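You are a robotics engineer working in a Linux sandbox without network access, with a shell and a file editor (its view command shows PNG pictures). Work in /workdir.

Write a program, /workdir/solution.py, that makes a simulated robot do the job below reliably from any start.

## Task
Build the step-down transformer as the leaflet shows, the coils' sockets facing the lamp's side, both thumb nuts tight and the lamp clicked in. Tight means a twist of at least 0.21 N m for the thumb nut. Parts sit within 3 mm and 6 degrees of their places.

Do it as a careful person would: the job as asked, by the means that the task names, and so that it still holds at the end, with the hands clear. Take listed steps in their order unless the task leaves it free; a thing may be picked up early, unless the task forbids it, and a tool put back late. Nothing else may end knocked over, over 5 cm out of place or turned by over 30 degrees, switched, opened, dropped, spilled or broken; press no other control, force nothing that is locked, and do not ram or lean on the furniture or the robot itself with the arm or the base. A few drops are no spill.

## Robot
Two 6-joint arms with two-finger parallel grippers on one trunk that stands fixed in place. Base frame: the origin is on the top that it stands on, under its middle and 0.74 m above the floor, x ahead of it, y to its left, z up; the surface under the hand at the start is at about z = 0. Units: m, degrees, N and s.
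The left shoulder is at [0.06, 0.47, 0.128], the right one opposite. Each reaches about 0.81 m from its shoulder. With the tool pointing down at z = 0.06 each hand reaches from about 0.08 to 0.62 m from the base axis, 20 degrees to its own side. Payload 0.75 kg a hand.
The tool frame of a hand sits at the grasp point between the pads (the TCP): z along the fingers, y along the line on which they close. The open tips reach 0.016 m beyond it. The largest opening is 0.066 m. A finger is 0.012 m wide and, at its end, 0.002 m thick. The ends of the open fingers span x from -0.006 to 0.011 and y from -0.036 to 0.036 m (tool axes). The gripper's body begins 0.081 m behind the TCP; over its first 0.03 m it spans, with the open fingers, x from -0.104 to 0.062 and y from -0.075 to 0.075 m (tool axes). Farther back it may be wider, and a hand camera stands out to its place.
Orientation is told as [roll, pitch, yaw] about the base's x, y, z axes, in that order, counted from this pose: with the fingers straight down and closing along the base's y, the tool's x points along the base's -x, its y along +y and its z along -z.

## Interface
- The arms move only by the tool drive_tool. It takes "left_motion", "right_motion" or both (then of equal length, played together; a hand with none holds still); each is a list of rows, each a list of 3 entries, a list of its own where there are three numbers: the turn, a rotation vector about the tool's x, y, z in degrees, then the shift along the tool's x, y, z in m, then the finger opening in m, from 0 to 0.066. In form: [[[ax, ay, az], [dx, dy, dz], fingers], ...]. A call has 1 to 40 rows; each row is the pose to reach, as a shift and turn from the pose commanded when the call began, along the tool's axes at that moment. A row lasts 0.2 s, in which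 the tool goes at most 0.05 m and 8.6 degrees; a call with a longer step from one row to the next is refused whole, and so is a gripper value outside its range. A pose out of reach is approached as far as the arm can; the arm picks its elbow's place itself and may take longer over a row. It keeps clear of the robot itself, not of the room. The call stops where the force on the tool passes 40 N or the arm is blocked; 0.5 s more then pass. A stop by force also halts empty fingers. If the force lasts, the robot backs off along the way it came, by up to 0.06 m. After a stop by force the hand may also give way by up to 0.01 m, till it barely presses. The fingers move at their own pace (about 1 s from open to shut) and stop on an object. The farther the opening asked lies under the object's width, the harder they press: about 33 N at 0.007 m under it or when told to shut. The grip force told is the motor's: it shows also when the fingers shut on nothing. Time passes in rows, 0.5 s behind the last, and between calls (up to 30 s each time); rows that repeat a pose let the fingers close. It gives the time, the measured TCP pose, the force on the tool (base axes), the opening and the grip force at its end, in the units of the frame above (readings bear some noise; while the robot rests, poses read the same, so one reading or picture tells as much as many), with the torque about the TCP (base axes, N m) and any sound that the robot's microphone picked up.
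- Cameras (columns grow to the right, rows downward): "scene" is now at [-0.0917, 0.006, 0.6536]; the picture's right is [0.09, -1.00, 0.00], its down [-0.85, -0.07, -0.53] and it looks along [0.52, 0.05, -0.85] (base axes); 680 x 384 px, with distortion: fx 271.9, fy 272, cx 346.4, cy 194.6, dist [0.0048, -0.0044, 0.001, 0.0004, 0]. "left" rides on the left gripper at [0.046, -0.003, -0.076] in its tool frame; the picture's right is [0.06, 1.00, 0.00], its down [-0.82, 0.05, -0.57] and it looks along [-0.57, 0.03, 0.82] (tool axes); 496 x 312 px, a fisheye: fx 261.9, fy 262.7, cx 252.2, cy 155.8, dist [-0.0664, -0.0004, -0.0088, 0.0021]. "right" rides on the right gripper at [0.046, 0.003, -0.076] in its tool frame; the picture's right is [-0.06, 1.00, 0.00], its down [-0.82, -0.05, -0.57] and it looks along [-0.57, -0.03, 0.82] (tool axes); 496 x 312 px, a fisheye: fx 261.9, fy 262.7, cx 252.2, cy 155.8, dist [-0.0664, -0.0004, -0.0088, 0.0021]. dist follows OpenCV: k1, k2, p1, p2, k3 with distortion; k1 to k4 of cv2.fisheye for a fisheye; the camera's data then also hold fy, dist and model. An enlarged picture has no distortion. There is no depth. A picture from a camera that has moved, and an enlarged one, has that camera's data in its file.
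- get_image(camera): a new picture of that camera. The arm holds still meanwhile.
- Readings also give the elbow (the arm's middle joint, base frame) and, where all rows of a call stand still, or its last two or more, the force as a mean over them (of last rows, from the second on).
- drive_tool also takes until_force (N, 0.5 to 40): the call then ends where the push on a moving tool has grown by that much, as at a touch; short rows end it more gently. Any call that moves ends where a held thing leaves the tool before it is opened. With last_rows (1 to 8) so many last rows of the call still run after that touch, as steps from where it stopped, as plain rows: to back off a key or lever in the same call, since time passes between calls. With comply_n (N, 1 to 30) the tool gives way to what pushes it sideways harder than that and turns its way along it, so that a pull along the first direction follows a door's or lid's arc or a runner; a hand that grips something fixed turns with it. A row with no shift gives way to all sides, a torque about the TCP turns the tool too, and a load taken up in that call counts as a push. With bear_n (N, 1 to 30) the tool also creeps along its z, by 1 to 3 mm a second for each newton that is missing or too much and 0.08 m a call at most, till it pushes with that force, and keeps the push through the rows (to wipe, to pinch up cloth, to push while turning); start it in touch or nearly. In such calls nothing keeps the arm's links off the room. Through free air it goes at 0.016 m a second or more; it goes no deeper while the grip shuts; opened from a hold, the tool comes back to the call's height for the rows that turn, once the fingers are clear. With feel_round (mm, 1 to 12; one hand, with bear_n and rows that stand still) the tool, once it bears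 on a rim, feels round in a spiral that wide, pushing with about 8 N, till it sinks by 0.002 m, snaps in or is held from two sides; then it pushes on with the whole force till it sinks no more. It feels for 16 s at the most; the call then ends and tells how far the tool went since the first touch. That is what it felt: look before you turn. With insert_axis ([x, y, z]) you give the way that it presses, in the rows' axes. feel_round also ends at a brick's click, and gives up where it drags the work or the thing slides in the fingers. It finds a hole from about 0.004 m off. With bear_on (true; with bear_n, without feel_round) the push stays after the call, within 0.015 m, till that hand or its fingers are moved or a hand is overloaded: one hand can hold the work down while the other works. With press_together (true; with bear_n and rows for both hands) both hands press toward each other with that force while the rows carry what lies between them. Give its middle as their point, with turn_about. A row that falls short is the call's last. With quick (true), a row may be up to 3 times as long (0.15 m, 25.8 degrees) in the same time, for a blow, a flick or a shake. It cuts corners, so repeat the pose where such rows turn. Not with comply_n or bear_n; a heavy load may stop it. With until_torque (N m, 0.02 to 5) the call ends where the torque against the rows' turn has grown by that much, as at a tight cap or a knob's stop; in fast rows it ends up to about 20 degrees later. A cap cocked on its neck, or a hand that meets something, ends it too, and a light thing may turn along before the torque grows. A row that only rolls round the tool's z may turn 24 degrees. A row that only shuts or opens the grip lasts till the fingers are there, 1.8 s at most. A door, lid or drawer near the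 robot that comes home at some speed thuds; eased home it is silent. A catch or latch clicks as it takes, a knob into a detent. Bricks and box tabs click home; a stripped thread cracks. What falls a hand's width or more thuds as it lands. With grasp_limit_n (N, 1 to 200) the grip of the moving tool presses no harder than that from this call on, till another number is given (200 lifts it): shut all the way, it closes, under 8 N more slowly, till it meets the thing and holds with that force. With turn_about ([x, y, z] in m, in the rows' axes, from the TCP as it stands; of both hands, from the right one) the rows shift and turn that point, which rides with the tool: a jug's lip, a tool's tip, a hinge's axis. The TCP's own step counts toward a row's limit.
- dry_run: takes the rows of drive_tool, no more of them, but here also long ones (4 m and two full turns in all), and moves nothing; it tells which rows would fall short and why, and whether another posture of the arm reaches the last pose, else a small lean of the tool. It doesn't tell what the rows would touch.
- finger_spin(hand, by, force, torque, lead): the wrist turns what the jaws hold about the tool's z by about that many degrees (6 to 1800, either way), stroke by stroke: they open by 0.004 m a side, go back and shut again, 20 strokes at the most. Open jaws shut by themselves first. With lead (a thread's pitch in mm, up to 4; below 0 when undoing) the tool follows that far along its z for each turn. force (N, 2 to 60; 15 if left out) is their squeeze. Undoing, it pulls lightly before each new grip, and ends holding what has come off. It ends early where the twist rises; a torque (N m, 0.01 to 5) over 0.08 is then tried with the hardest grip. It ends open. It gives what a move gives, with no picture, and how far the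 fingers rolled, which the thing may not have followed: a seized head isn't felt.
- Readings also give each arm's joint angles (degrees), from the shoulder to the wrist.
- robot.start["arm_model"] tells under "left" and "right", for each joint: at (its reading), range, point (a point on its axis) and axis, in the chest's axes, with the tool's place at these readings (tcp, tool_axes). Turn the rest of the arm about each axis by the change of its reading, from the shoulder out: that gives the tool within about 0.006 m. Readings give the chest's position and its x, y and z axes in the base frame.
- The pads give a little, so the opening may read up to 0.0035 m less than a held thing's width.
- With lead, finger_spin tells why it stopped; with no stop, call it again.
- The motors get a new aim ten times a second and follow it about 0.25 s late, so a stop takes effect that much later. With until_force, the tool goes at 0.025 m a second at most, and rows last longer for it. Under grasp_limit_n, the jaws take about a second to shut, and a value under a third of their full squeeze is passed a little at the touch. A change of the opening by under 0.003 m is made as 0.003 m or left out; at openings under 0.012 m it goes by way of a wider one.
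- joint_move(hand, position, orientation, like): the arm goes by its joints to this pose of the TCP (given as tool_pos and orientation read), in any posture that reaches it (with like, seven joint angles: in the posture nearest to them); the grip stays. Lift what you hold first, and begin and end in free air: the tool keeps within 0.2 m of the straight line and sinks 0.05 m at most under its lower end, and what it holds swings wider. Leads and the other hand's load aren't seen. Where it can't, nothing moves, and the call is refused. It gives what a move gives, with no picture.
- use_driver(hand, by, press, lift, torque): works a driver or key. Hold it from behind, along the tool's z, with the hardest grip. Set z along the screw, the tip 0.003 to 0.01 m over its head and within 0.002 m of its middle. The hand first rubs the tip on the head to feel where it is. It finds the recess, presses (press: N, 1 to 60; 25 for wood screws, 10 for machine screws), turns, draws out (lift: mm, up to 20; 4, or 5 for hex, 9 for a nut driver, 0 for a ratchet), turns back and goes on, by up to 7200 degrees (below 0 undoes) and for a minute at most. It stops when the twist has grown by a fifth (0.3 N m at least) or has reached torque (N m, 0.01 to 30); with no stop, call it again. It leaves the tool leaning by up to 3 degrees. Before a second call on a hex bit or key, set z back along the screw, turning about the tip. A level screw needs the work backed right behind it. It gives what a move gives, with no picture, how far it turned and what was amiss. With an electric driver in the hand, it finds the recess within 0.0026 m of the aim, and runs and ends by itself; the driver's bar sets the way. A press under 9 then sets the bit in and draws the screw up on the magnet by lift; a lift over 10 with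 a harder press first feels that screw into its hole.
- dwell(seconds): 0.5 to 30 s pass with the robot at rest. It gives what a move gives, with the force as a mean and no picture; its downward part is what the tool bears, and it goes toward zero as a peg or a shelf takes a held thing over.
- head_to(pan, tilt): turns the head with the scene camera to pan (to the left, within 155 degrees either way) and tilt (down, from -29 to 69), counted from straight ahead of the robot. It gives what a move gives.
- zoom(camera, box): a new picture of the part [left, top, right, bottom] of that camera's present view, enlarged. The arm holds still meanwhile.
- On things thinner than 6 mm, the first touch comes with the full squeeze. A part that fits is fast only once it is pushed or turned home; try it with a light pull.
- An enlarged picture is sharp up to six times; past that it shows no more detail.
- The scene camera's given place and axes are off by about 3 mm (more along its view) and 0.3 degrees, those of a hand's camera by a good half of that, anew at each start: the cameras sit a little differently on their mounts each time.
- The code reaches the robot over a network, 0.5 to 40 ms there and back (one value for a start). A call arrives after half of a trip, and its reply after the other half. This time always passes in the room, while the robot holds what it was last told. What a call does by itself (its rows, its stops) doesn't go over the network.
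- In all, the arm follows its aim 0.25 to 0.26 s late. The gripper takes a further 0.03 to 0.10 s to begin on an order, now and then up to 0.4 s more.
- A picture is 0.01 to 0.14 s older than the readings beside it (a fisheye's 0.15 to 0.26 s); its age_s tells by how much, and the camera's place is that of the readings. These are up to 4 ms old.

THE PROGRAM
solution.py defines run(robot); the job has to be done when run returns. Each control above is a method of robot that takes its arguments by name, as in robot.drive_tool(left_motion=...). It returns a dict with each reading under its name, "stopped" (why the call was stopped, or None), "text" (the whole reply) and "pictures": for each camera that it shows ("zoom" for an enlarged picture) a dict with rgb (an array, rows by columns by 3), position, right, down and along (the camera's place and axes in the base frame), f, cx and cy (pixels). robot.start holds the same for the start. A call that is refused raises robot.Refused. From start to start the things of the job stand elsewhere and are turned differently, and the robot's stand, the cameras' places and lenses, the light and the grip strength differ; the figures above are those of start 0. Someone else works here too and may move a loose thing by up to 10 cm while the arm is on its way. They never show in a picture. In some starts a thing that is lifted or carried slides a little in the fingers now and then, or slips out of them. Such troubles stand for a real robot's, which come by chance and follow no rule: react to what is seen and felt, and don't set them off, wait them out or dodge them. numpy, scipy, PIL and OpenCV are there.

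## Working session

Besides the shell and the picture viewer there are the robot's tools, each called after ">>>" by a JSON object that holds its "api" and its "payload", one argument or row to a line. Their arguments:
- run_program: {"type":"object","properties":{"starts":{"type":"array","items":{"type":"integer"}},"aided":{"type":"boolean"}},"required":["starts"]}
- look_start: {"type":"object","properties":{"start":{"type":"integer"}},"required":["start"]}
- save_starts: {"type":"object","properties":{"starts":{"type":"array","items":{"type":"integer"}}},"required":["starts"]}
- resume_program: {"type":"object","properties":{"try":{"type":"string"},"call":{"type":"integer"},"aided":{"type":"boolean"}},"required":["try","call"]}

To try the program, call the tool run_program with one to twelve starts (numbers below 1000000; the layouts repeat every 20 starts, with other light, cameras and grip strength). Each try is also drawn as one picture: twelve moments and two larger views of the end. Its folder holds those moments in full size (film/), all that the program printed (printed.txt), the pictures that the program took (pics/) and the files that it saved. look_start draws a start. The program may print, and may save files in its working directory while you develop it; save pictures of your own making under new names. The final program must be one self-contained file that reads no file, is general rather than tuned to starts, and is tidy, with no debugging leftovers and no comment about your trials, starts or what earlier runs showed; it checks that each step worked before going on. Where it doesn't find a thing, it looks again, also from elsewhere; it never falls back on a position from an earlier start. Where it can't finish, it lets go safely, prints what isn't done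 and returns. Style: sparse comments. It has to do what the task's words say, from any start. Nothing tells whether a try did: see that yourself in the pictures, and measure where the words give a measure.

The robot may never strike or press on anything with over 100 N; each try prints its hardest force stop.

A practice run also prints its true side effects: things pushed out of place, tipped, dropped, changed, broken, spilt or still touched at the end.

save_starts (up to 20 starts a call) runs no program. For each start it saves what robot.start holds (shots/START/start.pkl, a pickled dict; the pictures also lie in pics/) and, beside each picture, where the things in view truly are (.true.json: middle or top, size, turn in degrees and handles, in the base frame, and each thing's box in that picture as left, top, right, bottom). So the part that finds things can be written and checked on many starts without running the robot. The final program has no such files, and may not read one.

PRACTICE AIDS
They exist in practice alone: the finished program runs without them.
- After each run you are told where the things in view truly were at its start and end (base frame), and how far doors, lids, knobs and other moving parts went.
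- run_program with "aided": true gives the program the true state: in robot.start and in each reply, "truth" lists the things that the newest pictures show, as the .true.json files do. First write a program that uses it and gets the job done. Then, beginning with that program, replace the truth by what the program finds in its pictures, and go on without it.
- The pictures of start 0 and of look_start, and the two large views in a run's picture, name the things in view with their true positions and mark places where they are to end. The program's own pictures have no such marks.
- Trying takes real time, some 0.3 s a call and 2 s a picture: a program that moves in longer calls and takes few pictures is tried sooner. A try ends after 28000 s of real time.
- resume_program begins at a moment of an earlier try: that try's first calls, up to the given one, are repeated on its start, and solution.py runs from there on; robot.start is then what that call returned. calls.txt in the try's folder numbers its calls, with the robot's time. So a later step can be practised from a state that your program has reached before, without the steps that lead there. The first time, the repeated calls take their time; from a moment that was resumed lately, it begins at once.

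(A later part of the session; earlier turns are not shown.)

```bash
cd /workdir && sed -n 1640,2131p solution.py
```

```text
    if arm.gap < 0.03:
        arm.open(0.05)


def lookouts(world, arm, target, distances):
    """Joint poses with ample room from which the hand's camera faces the target."""
    still, found = around(world, arm), []
    for yaw, a, b, distance in itertools.product(range(0, 360, 20), (-20, 0, 20), (-20, 0, 20), distances):
        T = pose(rot(Z * yaw * DEG) @ rot((a * DEG, b * DEG, 0)) @ DOWN)
        eye = T @ arm.mount
        T = shift(*(target - distance * eye[:3, 2] - eye[:3, 3])) @ T
        q = arm.solve(T)
        if strain(q) < 0.3 and T[2, 3] > 0.12 and min(clearance(arm, q, OPEN, still, None, 0.045)) > 0.04:
            found.append(q)
    return found


def calibrate(world, arm):
    """Looks at the foot from postures as unlike as can be, to learn how the arm's readings are off."""
    options = np.array(lookouts(world, arm, world.foot.middle() - 0.025 * Z, (0.24, 0.29)))
    weights = np.array([2, 1, 1, 1.5, 1.5, 0.6])
    chosen = [options[np.linalg.norm((options - options.mean(0)) * weights, axis=1).argmin()]]
    while len(chosen) < 10:
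        chosen.append(options[np.min([np.linalg.norm((options - q) * weights, axis=1) for q in chosen], axis=0).argmax()])
    for q in chosen[:1] + sorted(chosen[1:6], key=lambda q: q[5]) + chosen[6:]:
        if len(arm.sightings) < 6:
            travel(world, arm, q, 0.025 if arm.sightings else 0.04)
            world.sight_foot(arm)
    if len(arm.sightings) < 4:
        raise Trouble(f'the {arm.side} hand\'s camera does not make out the foot')


def hunt(world, thing, place):
    """Looks for a thing round that place with the hands' cameras, till it shows plainly."""
    for arm in sorted(world.arms, key=lambda a: norm(a.shoulder - place)):
        options = lookouts(world, arm, place * (1, 1, 0), (0.3,)) if thing.score < PLAIN else []
        if options:
            travel(world, arm, min(options, key=lambda q: arm.camera(q)[2, 2]))
            world.search(thing, world.look(arm), arm)
            park(world, arm)


def survey(world, wanted=None):
    """Makes sure of where the loose things are, and looks again for those that have moved."""
    world.check_foot()
    wide = world.look()
    for thing in world.loose():
        if thing.T is not None and (thing is wanted or paint_match(wide, thing.shape, thing.T, wide.hiders) < 0.45):
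            if not world.confirm(thing):
                thing.lose()
    lost = [thing for thing in world.loose() if thing.T is None]
    for thing in lost:
        wide.hiders = world.hiders()
        world.search(thing, wide)
    if wanted in lost:
        if wanted.last is not None:
            hunt(world, wanted, wanted.last if wanted.T is None else wanted.middle())
        for x, y in itertools.product((0, -0.17, 0.12), (0, 0.25, -0.25)):
            if wanted.score < 0.55:
                hunt(world, wanted, world.foot.T[:3, 3] + (x, y, 0))
        if wanted.T is None:
            raise Trouble(f'the {wanted.name} is nowhere to be seen')


# ---------------------------------------------------------------- handling

HOVER = 0.004


def pick(world, move):
    arm, part, grasp = move.arm, move.part, move.grasp
    part.T, arm.free_gap = move.start, move.start_gap
    travel(world, arm, arm.solve(part.T @ grasp.T @ shift(z=-grasp.back)))
    arm.open(arm.free_gap)
    T = world.sight_part(arm, part)
    arm.grasp = grasp
    arm.follow(arm.line(T @ grasp.T @ shift(z=-0.005)), 0.012)
    arm.settle(T @ grasp.T, 1.2 * MM, 1.0 * DEG, 3)
    width = arm.shut()
    if not -0.005 < width - grasp.width < 0.003:
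        raise Trouble(f'the fingers did not get the {part.name}')
    along = offset_of(inv(T @ grasp.T) @ arm.tool()) * (1, 0, 1, 0, 1, 0)
    arm.part, arm.grip, part.built = part, inv(grasp.T @ twist(along)), False
    arm.follow(arm.line(shift(z=move.rise) @ arm.tool()), 0.008, rest=2)
    world.sight_held(arm, False)


def let_go(arm):
    """Opens the fingers and draws them back."""
    if arm.part and not arm.part.built:
        arm.part.T, arm.part.score = arm.tool() @ arm.grip, 0.0
    arm.open(arm.free_gap)
    back, arm.part, arm.grasp, arm.slack = arm.grasp.back, None, None, np.zeros(6)
    arm.follow(arm.line(arm.tool() @ shift(z=-back), partly=True), 0.01, rest=2)


def suits(world, arm, goal, rise, gap):
    """Whether the arm has the reach and the room to lower its part to the goal and let go, as the part sits now."""
    at = goal @ inv(arm.grip)
    Q = arm.solve(np.array([at, shift(z=rise / 2) @ at, shift(z=rise) @ at, at @ shift(z=-arm.grasp.back)]))
    if np.isnan(Q).any():
        return False
    still, width = around(world, arm), arm.grasp.width
    rooms = [clearance(arm, q, g, still, None, 0.005) for q, g in zip(Q, (gap, width, width, gap))]
    return all(free > -0.001 and height > -0.003 for free, height in rooms)


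def put_down(world, arm, goal, gap):
    for step in range(2):
        if not suits(world, arm, goal, RISE, gap):
            raise Trouble(f'there is no reach or room for the {arm.part.name} as it sits in the fingers')
        if step == 0:
            travel(world, arm, arm.solve(shift(z=RISE) @ goal @ inv(arm.grip)))
            world.sight_held(arm, False)
    arm.follow(arm.line(shift(z=HOVER) @ goal @ inv(arm.grip)), 0.008)
    arm.settle(shift(z=HOVER) @ goal @ inv(arm.grip), 2 * MM, 1.0 * DEG, 2)
    arm.follow(arm.line(shift(z=-0.002) @ goal @ inv(arm.grip)), 0.004, free=False)
    part, arm.free_gap = arm.part, gap
    let_go(arm)
    part.T = goal


def set_aside(world, arm):
    """Puts the held part on a free place of the table, in the rest that is nearest to how it hangs."""
    part, gap = arm.part, min(OPEN, arm.grasp.width + 0.016)
    T = arm.tool() @ arm.grip
    if T[2, 3] < 0.16:
        with contextlib.suppress(Trouble):
            arm.follow(arm.line(shift(z=min(part.depth + 0.01, 0.16 - T[2, 3])) @ arm.tool(), partly=True), 0.006)
    rest = max(part.stances, key=lambda R: R[2, :3] @ T[2, :3])
    level = pose(Rotation.align_vectors([Z], [T[:3, :3] @ rest[2, :3]])[0].as_matrix() @ T[:3, :3])
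    goals = [(cost, part.resting(turn(Z, yaw * DEG) @ level, at))
             for at, cost in free_spots(world, part)[:70] for yaw in range(0, 360, 30)]
    goals = [(cost + strain(arm.solve(goal @ inv(arm.grip))), goal) for cost, goal in goals]
    for cost, goal in sorted(goals, key=lambda g: g[0])[:200]:
        if np.isfinite(cost) and room([(part.shape, goal)], world.placed()) > 0.01 and suits(world, arm, goal, RISE, gap):
            return put_down(world, arm, goal, gap)
    raise Trouble(f'there is no place to put the {part.name} down')


def lower(world, arm):
    """Brings the held part straight down as far as there is room."""
    still, load = around(world, arm), (arm.part, arm.grip)
    path = arm.line(shift(z=-arm.tool()[2, 3]) @ arm.tool(), partly=True)
    path = itertools.takewhile(lambda q: min(clearance(arm, q, arm.grasp.width, still, load, 0.01)) > -0.002, path)
    arm.follow([arm.joints(), *path], 0.006, free=False)


def clear_hands(world):
    """Gets both hands empty and out of the way."""
    for arm in world.arms:
        part = arm.part
        for unload in (set_aside, set_aside, set_aside, lower):
            if arm.part and arm.read('finger_gap') > 0.5 * arm.grasp.width and not part.built:
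                with contextlib.suppress(Trouble):
                    unload(world, arm)
        if arm.part and arm.read('finger_gap') < 0.5 * arm.grasp.width and not part.built:
            part.lose(arm.tool() @ arm.grip)
            part.fallen, arm.part, arm.grasp = True, None, None
        if arm.grasp:
            let_go(arm)
        park(world, arm)


# ---------------------------------------------------------------- building in

PITCH, THREAD, TIGHT = 1.25 * MM, 7.5 * MM, 0.21


class Fitting:
    """Lowers the held part into its seat on the foot, a little to one side if it does not go in."""

    pecks = np.array([(0, 0), (0, 0), (0, 0), (1, 0), (-1, 0), (0, 1), (0, -1), (1, 1), (-1, -1), (1, -1), (-1, 1)]) * 1.3 * MM

    def __init__(self, world, move):
        self.world, self.arm, self.part, self.grasp = world, move.arm, move.part, move.grasp
        self.seat, self.gap, self.aside = inv(world.foot.T) @ move.end, move.end_gap, np.zeros(2)

    def goal(self, height=0.0):
        return shift(z=height) @ self.world.foot.T @ self.seat

    def tool_at(self, height):
        return shift(*self.aside) @ self.goal(height) @ inv(self.arm.grip)

    def height(self):
        return (self.arm.tool() @ self.arm.grip - self.goal())[2, 3]

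    def check_room(self):
        if not suits(self.world, self.arm, self.goal(), self.part.depth + 0.012, self.gap):
            raise Trouble(f'there is no reach or room for the {self.part.name} as it sits in the fingers')

    def press(self, height, force=0, step=0.002, sideways=np.zeros(3)):
        """Aims that low, and with that much more force. Tells how high the part then is."""
        if force:
            self.arm.bear(self.tool_at(height), self.goal()[:3, 3], sideways - force * Z)
        else:
            self.arm.follow(self.arm.line(self.tool_at(height)), step, free=False)
        return self.height()

    def enter(self):
        """Goes on down from just above the seat's mouth. Tells whether the part went in."""
        depth = self.part.depth
        if all(self.press(depth - 0.007, force) > depth - 0.0035 for force in (0, 7)):
            return False
        return any(self.press(-0.003, force, 0.004) < 0.002 for force in (0, 7))

    def start(self):
        world, arm, depth = self.world, self.arm, self.part.depth
        self.check_room()
        travel(world, arm, arm.solve(self.tool_at(depth + RISE)))
        world.sight_held(arm, True)
        for self.aside in self.pecks:
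            self.check_room()
            arm.follow(arm.line(self.tool_at(depth + 0.014)), 0.008, rest=2)
            world.sight_held(arm, True)
            self.check_room()
            arm.follow(arm.line(self.tool_at(depth + HOVER)), 0.004)
            arm.settle(self.tool_at(depth + HOVER), 0.6 * MM, 0.5 * DEG, 3)
            if self.enter():
                arm.free_gap, self.part.T, self.part.built = self.gap, self.goal(), True
                return
            arm.follow(arm.line(shift(z=depth + 0.008 - self.height()) @ arm.tool()), 0.006, free=False)
        raise Trouble(f'the {self.part.name} does not go into its place')

    def seen_off(self):
        """The nudge from the seat to where the part is seen; None if it does not show there."""
        score, seen = self.world.sight_seated(self.arm, self.part, self.seat)
        return gap_to(self.seat, seen) if score > 0.5 else None

    def finish(self):
        """Lets go, and looks whether the part sits right."""
        if self.arm.part:
            let_go(self.arm)
        else:
            travel(self.world, self.arm, self.arm.solve(self.goal() @ self.grasp.T @ shift(z=-self.grasp.back)))
        off = self.seen_off()
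        if off is None or norm(off[:2]) > 0.0022 or abs(off[2]) > 0.0025 or norm(off[3:]) > 4 * DEG:
            self.part.built = False
            self.part.T = self.world.foot.T @ nudge(self.seat, np.zeros(6) if off is None else off)
            raise Trouble(f'the {self.part.name} does not sit right')


class Laying(Fitting):
    """Lays a part where nothing guides it."""

    pecks, within = np.zeros((7, 2)), 0.9 * MM

    def enter(self):
        """Tells whether it came down close enough to the middle of its seat, asking a little less each time."""
        down = any(self.press(-0.003, force) < 0.002 for force in (0, 7))
        self.within += 0.1 * MM
        return down and norm((self.arm.tool() @ self.arm.grip - self.goal())[:2, 3]) < self.within


class Screwing(Fitting):
    """Starts a nut on its stud, runs it down stroke by stroke, and tightens it."""

    def __init__(self, world, move):
        super().__init__(world, move)
        self.gap, self.left, self.idle = 0.05, THREAD, [0.11]
        q, still = self.arm.solve(self.tool_at(0)), around(world, self.arm)
        rolls = np.arange(-132, 133, 12) * DEG
        free = [clearance(self.arm, np.r_[q[:5], a], self.gap, still, None, 0.005)[0] > 0.001 for a in rolls]
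        runs = [[a for a, _ in run] for ok, run in itertools.groupby(zip(rolls, free), key=lambda r: r[1]) if ok]
        rolls = max(runs + [[q[5]]], key=len)
        if len(rolls) < 6:
            raise Trouble('there is no room to turn the nut')
        self.first, self.last = rolls[0], rolls[-1]
        self.seat = self.seat @ turn(Z, q[5] - self.first)

    def check_room(self):
        if self.arm.grip[2, 2] > -np.cos(4 * DEG):
            raise Trouble(f'the {self.part.name} is tilted in the fingers')
        super().check_room()

    def enter(self):
        """A nut that has caught the thread lies below the stud's top, and holds the hand down."""
        arm, way = self.arm, min(self.last - self.first, 144 * DEG)
        if self.press(self.part.depth - 0.007) > self.part.depth + 0.0015:
            return False
        arm.roll(way, 12 * DEG)
        before = arm.tool()
        arm.follow(arm.line(shift(z=0.004) @ before), 0.002, free=False)
        rose = (arm.tool() - before)[2, 3]
        if rose < 0.001 and self.height() < self.part.depth - 0.0008:
            arm.follow(arm.line(shift(z=-0.001) @ before), 0.002, free=False)
            self.left -= PITCH * way / (2 * np.pi)
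            return True
        arm.roll(-way, 24 * DEG)
        return False

    def centred(self, above=0.0):
        """The tool's pose on the stud's axis at the beginning of a stroke."""
        T = pose(DOWN, self.goal(max(self.left, 0) + above + self.grasp.T[2, 3])[:3, 3] - self.arm.drift)
        return T @ turn(Z, self.first - joints_for(self.arm.shoulder + self.arm.errors[6:9], T)[5] + self.arm.errors[5])

    def astray(self):
        return norm((self.centred() - self.arm.tool())[:2, 3])

    def come_down(self):
        if self.world.sight_seated(self.arm, self.part, shift(z=max(self.left, 0)) @ self.seat)[0] < 0.3:
            self.part.lose()
            self.part.built, self.part.fallen, self.arm.part = False, True, None
            raise Trouble(f'the {self.part.name} is not on its stud')
        self.arm.follow(self.arm.line(self.centred(0.022)), 0.008)
        self.arm.follow(self.arm.line(self.centred()), 0.006)

    def regrip(self):
        """Opens, turns back clear of the bar and shuts; from above and with a new look if the hand has strayed."""
        arm = self.arm
        for attempt in range(3):
            arm.open(self.gap)
            lift, sunk = attempt or self.astray() > 0.005, (self.goal(self.grasp.T[2, 3]) - arm.tool())[2, 3]
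            if lift or sunk > 0:
                arm.follow(arm.line(shift(z=0.028 if lift else sunk + 0.001) @ arm.tool()), 0.008)
            arm.roll(self.first - arm.joints()[5], 24 * DEG)
            if lift:
                self.come_down()
            arm.settle(self.centred(), 1.2 * MM, 2 * DEG, 3)
            if self.astray() < 0.004 and abs(arm.shut() - self.grasp.width) < 0.003:
                return
        raise Trouble(f'the {self.part.name} is not between the fingers')

    def tighten(self):
        """Turns in whole strokes while the nut is high, then in short steps. Tells the twist that it reached."""
        arm, twists = self.arm, [0.0]
        while self.left > -3 * PITCH and sum(t > 0.5 * TIGHT for t in twists) < 30:
            if self.last - arm.joints()[5] < 15 * DEG or self.astray() > 0.0035 or arm.gap:
                self.regrip()
            way, free_way = self.last - arm.joints()[5], 2 * np.pi * self.left / PITCH - 60 * DEG
            if free_way > 30 * DEG:
                way, options = min(way, free_way), {'until_torque': 0.15}
            else:
                way, options = min(way, (6 if twists[-1] > 0.08 else 24) * DEG), {}
            if arm.roll(way, min(12 * DEG, way / 2.9), **options):
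                self.left, twists = 0.0, [0.1]
                self.regrip()
                continue
            self.left -= PITCH * way / (2 * np.pi)
            twist = arm.read('wrist_torque') @ -arm.tool()[:3, 2]
            self.idle += [twist] * bool(options)
            twists.append(twist - np.median(self.idle))
            if twists[-1] > 1.5 * TIGHT or sum(t > 1.15 * TIGHT for t in twists) > 3:
                return max(twists)
        raise Trouble(f'the {self.part.name} does not get tight')

    def finish(self):
        arm = self.arm
        if not arm.part:
            travel(self.world, arm, arm.solve(self.centred(0.028)))
            arm.open(self.gap)
            arm.grasp, arm.free_gap = self.grasp, self.gap
            self.come_down()
        reached = self.tighten()
        let_go(arm)
        off = self.seen_off()
        if off is not None and off[2] > 0.0025:
            self.left = off[2]
            raise Trouble(f'the {self.part.name} is not down on the bar')
        print(f'The {self.part.name} is tight at {reached:.2f} N m.')


class Plugging(Fitting):
    """Presses the lamp into its socket till it clicks."""

    def enter(self):
        """Sets the plug lightly on the socket's mouth, and pushes it to each side in turn till it slips in."""
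        self.arm.clicked, mouth = False, self.part.depth - 0.002
        self.press(mouth)
        inward = unit((self.tool_at(0) - self.arm.tool())[:3, 3] * (1, 1, 0))
        pushes = [size * rot(Z * a * DEG) @ inward for size, a in ((2, 0), (5, 0), (5, 120), (5, 240))]
        return any(self.press(mouth, 6, sideways=push) < mouth - 0.0017 for push in pushes)

    def press_on_top(self):
        """Presses on the dome with the fingertips, where the lamp has slid in the grip."""
        world, arm, top = self.world, self.arm, self.goal(0.042)[:3, 3]
        still = around(world, arm, [self.part])
        tools = [pose(rot(Z * yaw * DEG) @ rot(Y * lean * DEG) @ DOWN, top) @ shift(z=-TIP)
                 for lean in (0, -10, 10, -20, 20) for yaw in range(0, 360, 15)]
        tools = [T for T, q in zip(tools, arm.solve(np.array(tools)))
                 if strain(q) < 1 and clearance(arm, q, 0.009, still, None, 0.006)[0] > 0.004]
        if not tools:
            raise Trouble('there is no room to press on the lamp')
        travel(world, arm, arm.solve(shift(z=0.03) @ tools[0]))
        arm.open(0.009)
        self.seen_off()
        T = shift(*self.goal(0.042)[:3, 3] - top - arm.drift) @ tools[0]
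        arm.follow(arm.line(shift(z=0.008) @ T), 0.006)
        arm.settle(shift(z=0.008) @ T, 1.0 * MM, 1 * DEG, 3)
        arm.follow(arm.line(shift(z=-0.002) @ T), 0.003, free=False)
        for force in range(6, 31, 4):
            if not arm.clicked:
                arm.bear(T, top, -force * Z)
        arm.follow(arm.line(shift(z=0.03) @ T), 0.008, rest=2, free=False)

    def finish(self):
        arm = self.arm
        if arm.part:
            for force in range(4, 29, 4):
                if arm.clicked or self.press(0.0, force) < -0.002:
                    break
            arm.follow(arm.line(arm.tool()), free=False)
            let_go(arm)
        if not arm.clicked:
            self.press_on_top()
        off = self.seen_off()
        if not arm.clicked and (off is None or off[2] > 0.0005):
            self.part.built = off is not None
            raise Trouble('the lamp does not click in')
        print('The lamp clicked in.' if arm.clicked else 'The lamp is down in its socket, but no click was heard.')


# ---------------------------------------------------------------- the job

# The leaflet's steps: the part, its seat on the foot in mm, and how it goes there.
STEPS = [('core', (0, ROW_Y, PLATE_TOP), Fitting),
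         ('red coil', (-35, ROW_Y, 36), Fitting),
         ('blue coil', (35, ROW_Y, 36), Fitting),
         ('yoke', (0, ROW_Y, 92), Laying),
         ('clamp bar', (0, ROW_Y, POST_TOP), Fitting),
         ('left thumb nut', (-POST_X, ROW_Y, 122), Screwing),
         ('right thumb nut', (POST_X, ROW_Y, 122), Screwing),
         ('lamp', SOCKET + (PLATE_TOP + 0.4,), Plugging)]


def get_ready(world):
    for arm in world.arms:
        q = arm.joints()
        arm.follow([np.r_[0.7 * q[0], PARKED[1:5], 0.7 * q[5]], PARKED], free=False)
        arm.jump(PARKED)
    for pan, tilt in ((0, 62), (0, 55), (15, 62), (-15, 62)):
        world.turn_head(pan, tilt)
        world.foot.T = None
        if world.find_foot() and world.find_leaflet():
            break
    else:
        raise Trouble('the foot and the leaflet can not be made out')
    survey(world)
    left, right = (world.things[f'{side} thumb nut'] for side in ('left', 'right'))
    if left.T is not None and right.T is not None and left.T[1, 3] < right.T[1, 3]:
        (left.T, left.score), (right.T, right.score) = (right.T, right.score), (left.T, left.score)
    for arm in world.arms:
        calibrate(world, arm)
        park(world, arm)


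def build_in(world, part, seat, way):
    """Brings the part to its seat, by way of the table if need be, and begins anew after a trouble."""
    allowed = [g.T[2, 2] < -0.999 for g in part.grasps] if way is Screwing else True
    fitting, troubles = None, []
    for _ in range(24):
        try:
            clear_hands(world)
            survey(world, part)
            if not part.built:
                move = plan(world, part, world.foot.T @ seat, allowed)
                pick(world, move)
                if not move.last:
                    put_down(world, move.arm, move.end, move.end_gap)
                    continue
                fitting = way(world, move)
                fitting.start()
            fitting.finish()
            part.done = True
            return
        except Exception as trouble:
            troubles.append(str(trouble))
            if len(troubles) > 11 or troubles.count(troubles[-1]) > 4:
                raise
            print(f'Trying the {part.name} again: {trouble}.')
            for arm in world.arms:
                arm.mishaps.append(arm.tool())
    raise Trouble(f'the {part.name} could not be brought to its place')


def build(world):
    for name, place, way in STEPS:
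        build_in(world, world.things[name], shift(*np.array(place) * MM), way)


def run(robot):
    world = World(robot)
    try:
        get_ready(world)
        build(world)
    except Exception as trouble:
        print(f'Stopped: {trouble}.')
    for _ in range(3):
        with contextlib.suppress(Trouble):
            clear_hands(world)
    missing = [name for name, _, _ in STEPS if not world.things[name].done]
    print(f'Not done: {", ".join(missing)}.' if missing else 'The transformer is built.')
```

```bash
cd /workdir && cmp solution.py runs/041_start219/solution.py && cmp solution.py runs/040_start200/solution.py && cmp solution.py tmp/final_2.py && echo "same program"; head -5 runs/040_start205/calls.txt | cut -c1-220; echo; grep -il "thud\|crack" runs/04[01]_*/calls.txt; grep -i "thud\|crack\|left the tool" runs/04[01]_*/calls.txt | cut -c1-260; echo; grep -H "Trying\|Stopped\|Not done\|no click" runs/04[01]_*/printed.txt | cut -c1-170; echo; cat runs/04[01]_*/printed.txt | grep -o "tight at [0-9.]*" | sort | sed -n '1p;$p'; cat runs/04[01]_*/printed.txt | grep -c "The lamp clicked in"; cat mont.py; ls runs/041_start217/pics | tail -8
```

```text
same program
1 3.5 s drive_tool
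2 4.3 s joint_move
3 7.8 s drive_tool
4 8.6 s joint_move
5 9.9 s head_to


runs/040_start200/printed.txt:Trying the clamp bar again: the clamp bar is not where it was.
runs/040_start203/printed.txt:Trying the yoke again: the yoke is not where it was.
runs/040_start205/printed.txt:Trying the core again: the left arm was stopped: stopped in row 5 (left hand): the held thing left the tool; the commanded pose is now the m
runs/040_start205/printed.txt:Trying the red coil again: the right arm was stopped: stopped in row 6 (right hand): the held thing left the tool; the commanded pose is now
runs/040_start206/printed.txt:Trying the clamp bar again: the clamp bar is not where it was.
runs/041_start210/printed.txt:Trying the left thumb nut again: the left thumb nut is not where it was.
runs/041_start215/printed.txt:Trying the left thumb nut again: the left thumb nut is not where it was.
runs/041_start217/printed.txt:Trying the left thumb nut again: the left thumb nut is tilted in the fingers.

tight at 0.32
tight at 0.45
20
import sys, cv2, numpy as np
def mont(files, out, cols=2, scale=1.0):
    ims=[cv2.imread(f) if isinstance(f,str) else f for f in files]
    ims=[cv2.resize(i,None,fx=scale,fy=scale,interpolation=cv2.INTER_CUBIC if scale>1 else cv2.INTER_AREA) for i in ims]
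    h=max(i.shape[0] for i in ims); w=max(i.shape[1] for i in ims)
    rows=(len(ims)+cols-1)//cols
    M=np.zeros((rows*h,cols*w,3),np.uint8)
    for k,i in enumerate(ims):
        r,c=divmod(k,cols); M[r*h:r*h+i.shape[0],c*w:c*w+i.shape[1]]=i
    cv2.imwrite(out,M)
if __name__=='__main__':
    mont(sys.argv[4:],sys.argv[1],int(sys.argv[2]),float(sys.argv[3]))
502_zoom.json
502_zoom.png
503_zoom.json
503_zoom.png
517_zoom.json
517_zoom.png
518_zoom.json
518_zoom.png
```

View /workdir/runs/041_start217/film.png

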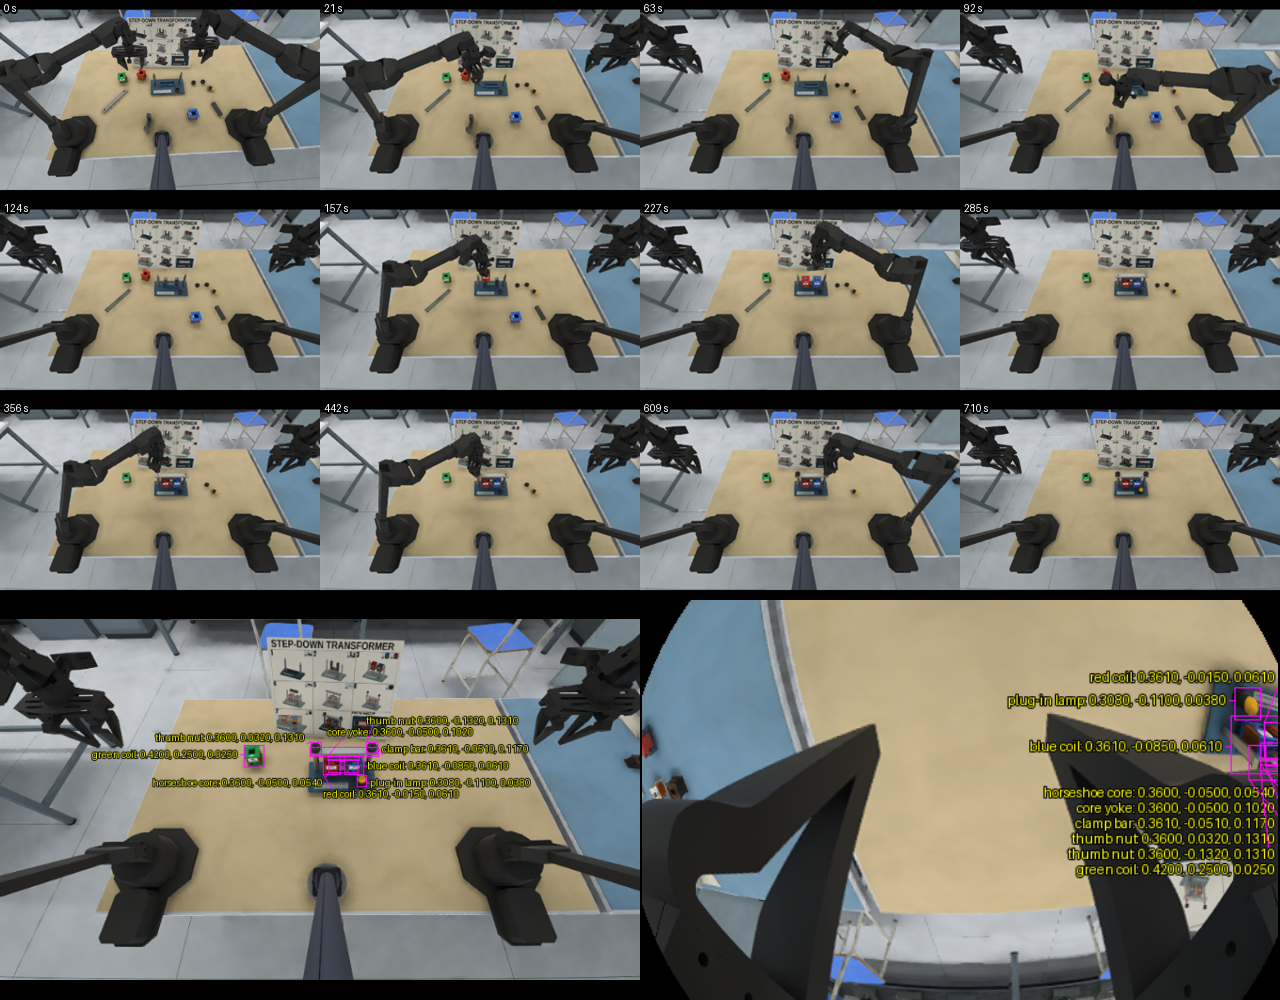

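```bash
cd /workdir && cat > tmp/ends.py <<'E'
import glob, cv2, numpy as np
ims=[]
for d in sorted(glob.glob('runs/04[01]_start*')):
    fs=sorted(glob.glob(d+'/pics/*_zoom.png'))
    sc=[f for f in fs[-8:] if cv2.imread(f).shape[1]>600]
    im=cv2.resize(cv2.imread(sc[-2]),(408,231),interpolation=cv2.INTER_AREA)
    cv2.putText(im,d[-3:],(4,18),0,0.6,(0,255,255),2)
    ims.append(im)
cv2.imwrite('tmp/ends.png',np.vstack([np.hstack(ims[i:i+4]) for i in range(0,20,4)]))
ims=[]
for d in sorted(glob.glob('runs/04[01]_start*')):
    im=cv2.imread(sorted(glob.glob(d+'/film/*.png'))[-1])
    hsv=cv2.cvtColor(im,cv2.COLOR_BGR2HSV)
    m=((hsv[...,0]<6)|(hsv[...,0]>174))&(hsv[...,1]>150)&(hsv[...,2]>70)
    m[:im.shape[0]*33//100]=0
    v,u=np.median(np.argwhere(m),axis=0).astype(int)
    c=im[v-42:v+48,u-64:u+96]
    c=cv2.resize(c,(408,231),interpolation=cv2.INTER_CUBIC)
    cv2.putText(c,d[-3:],(4,18),0,0.6,(0,255,255),2)
    ims.append(c)
cv2.imwrite('tmp/ends2.png',np.vstack([np.hstack(ims[i:i+4]) for i in range(0,20,4)]))
E
python3 tmp/ends.py
```

```text
(no output)
```

View /workdir/tmp/ends2.png

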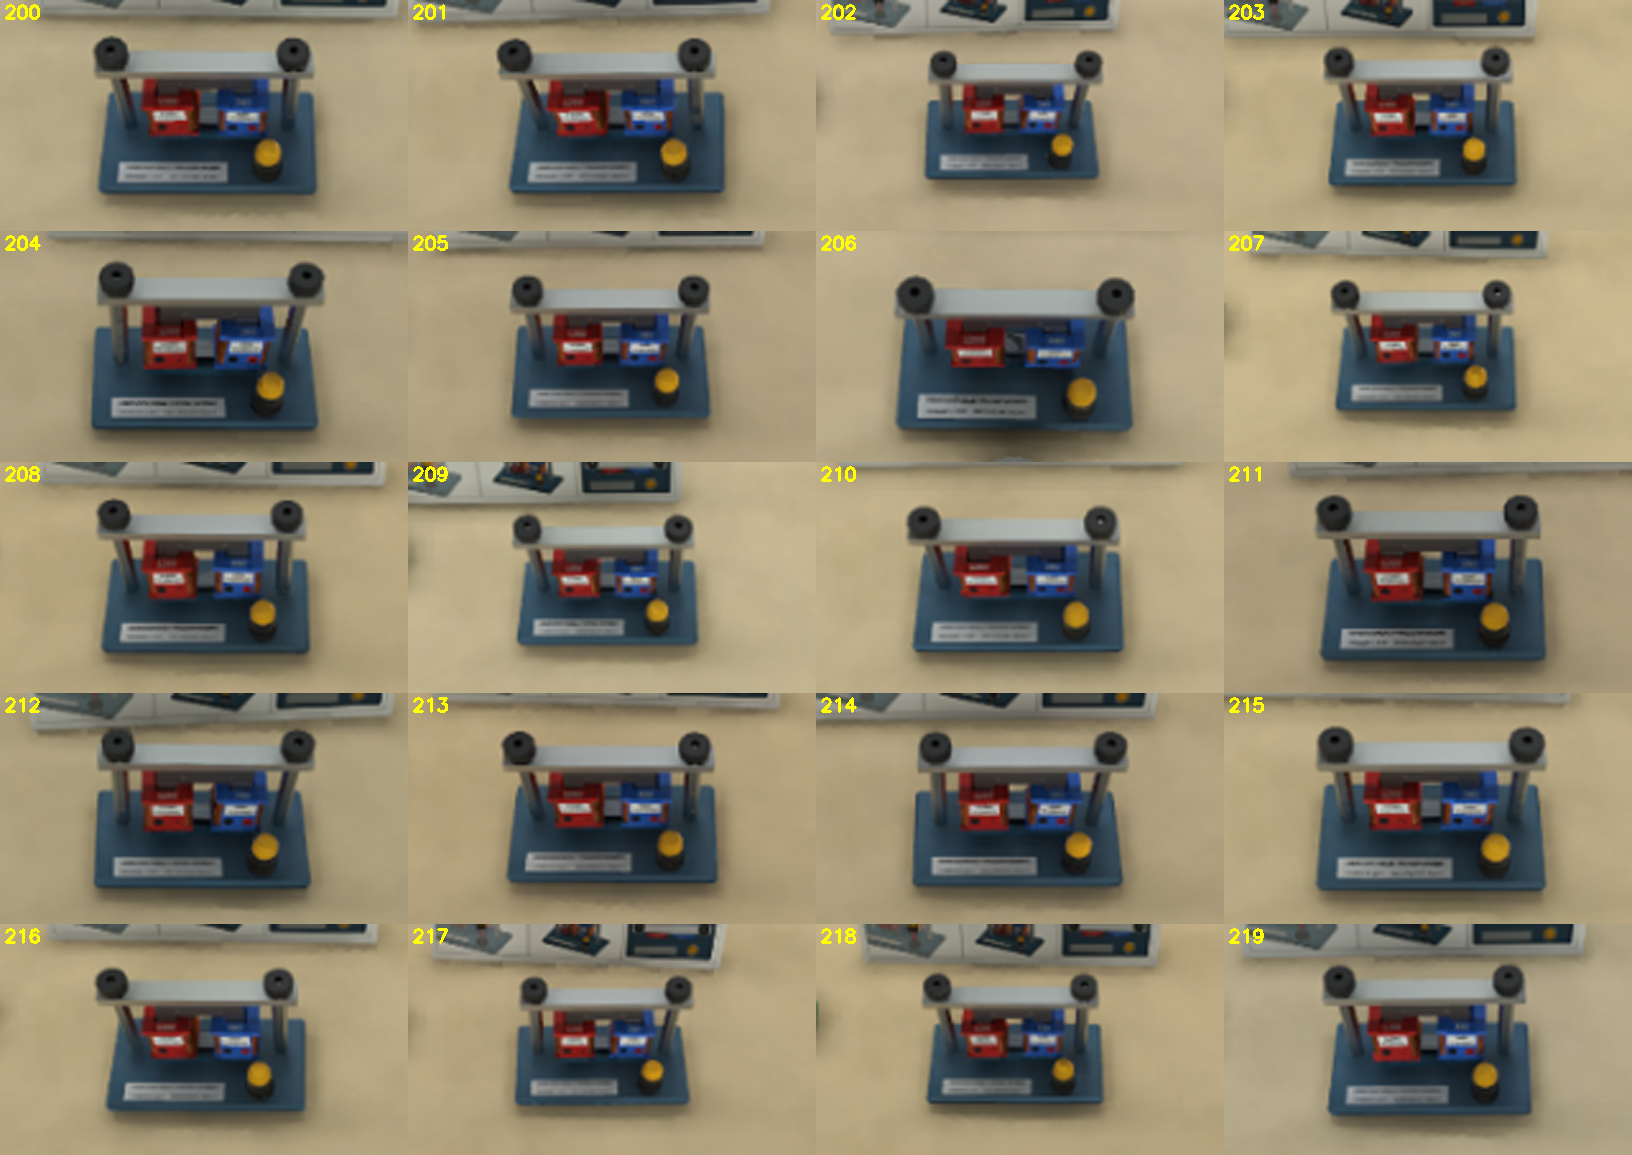

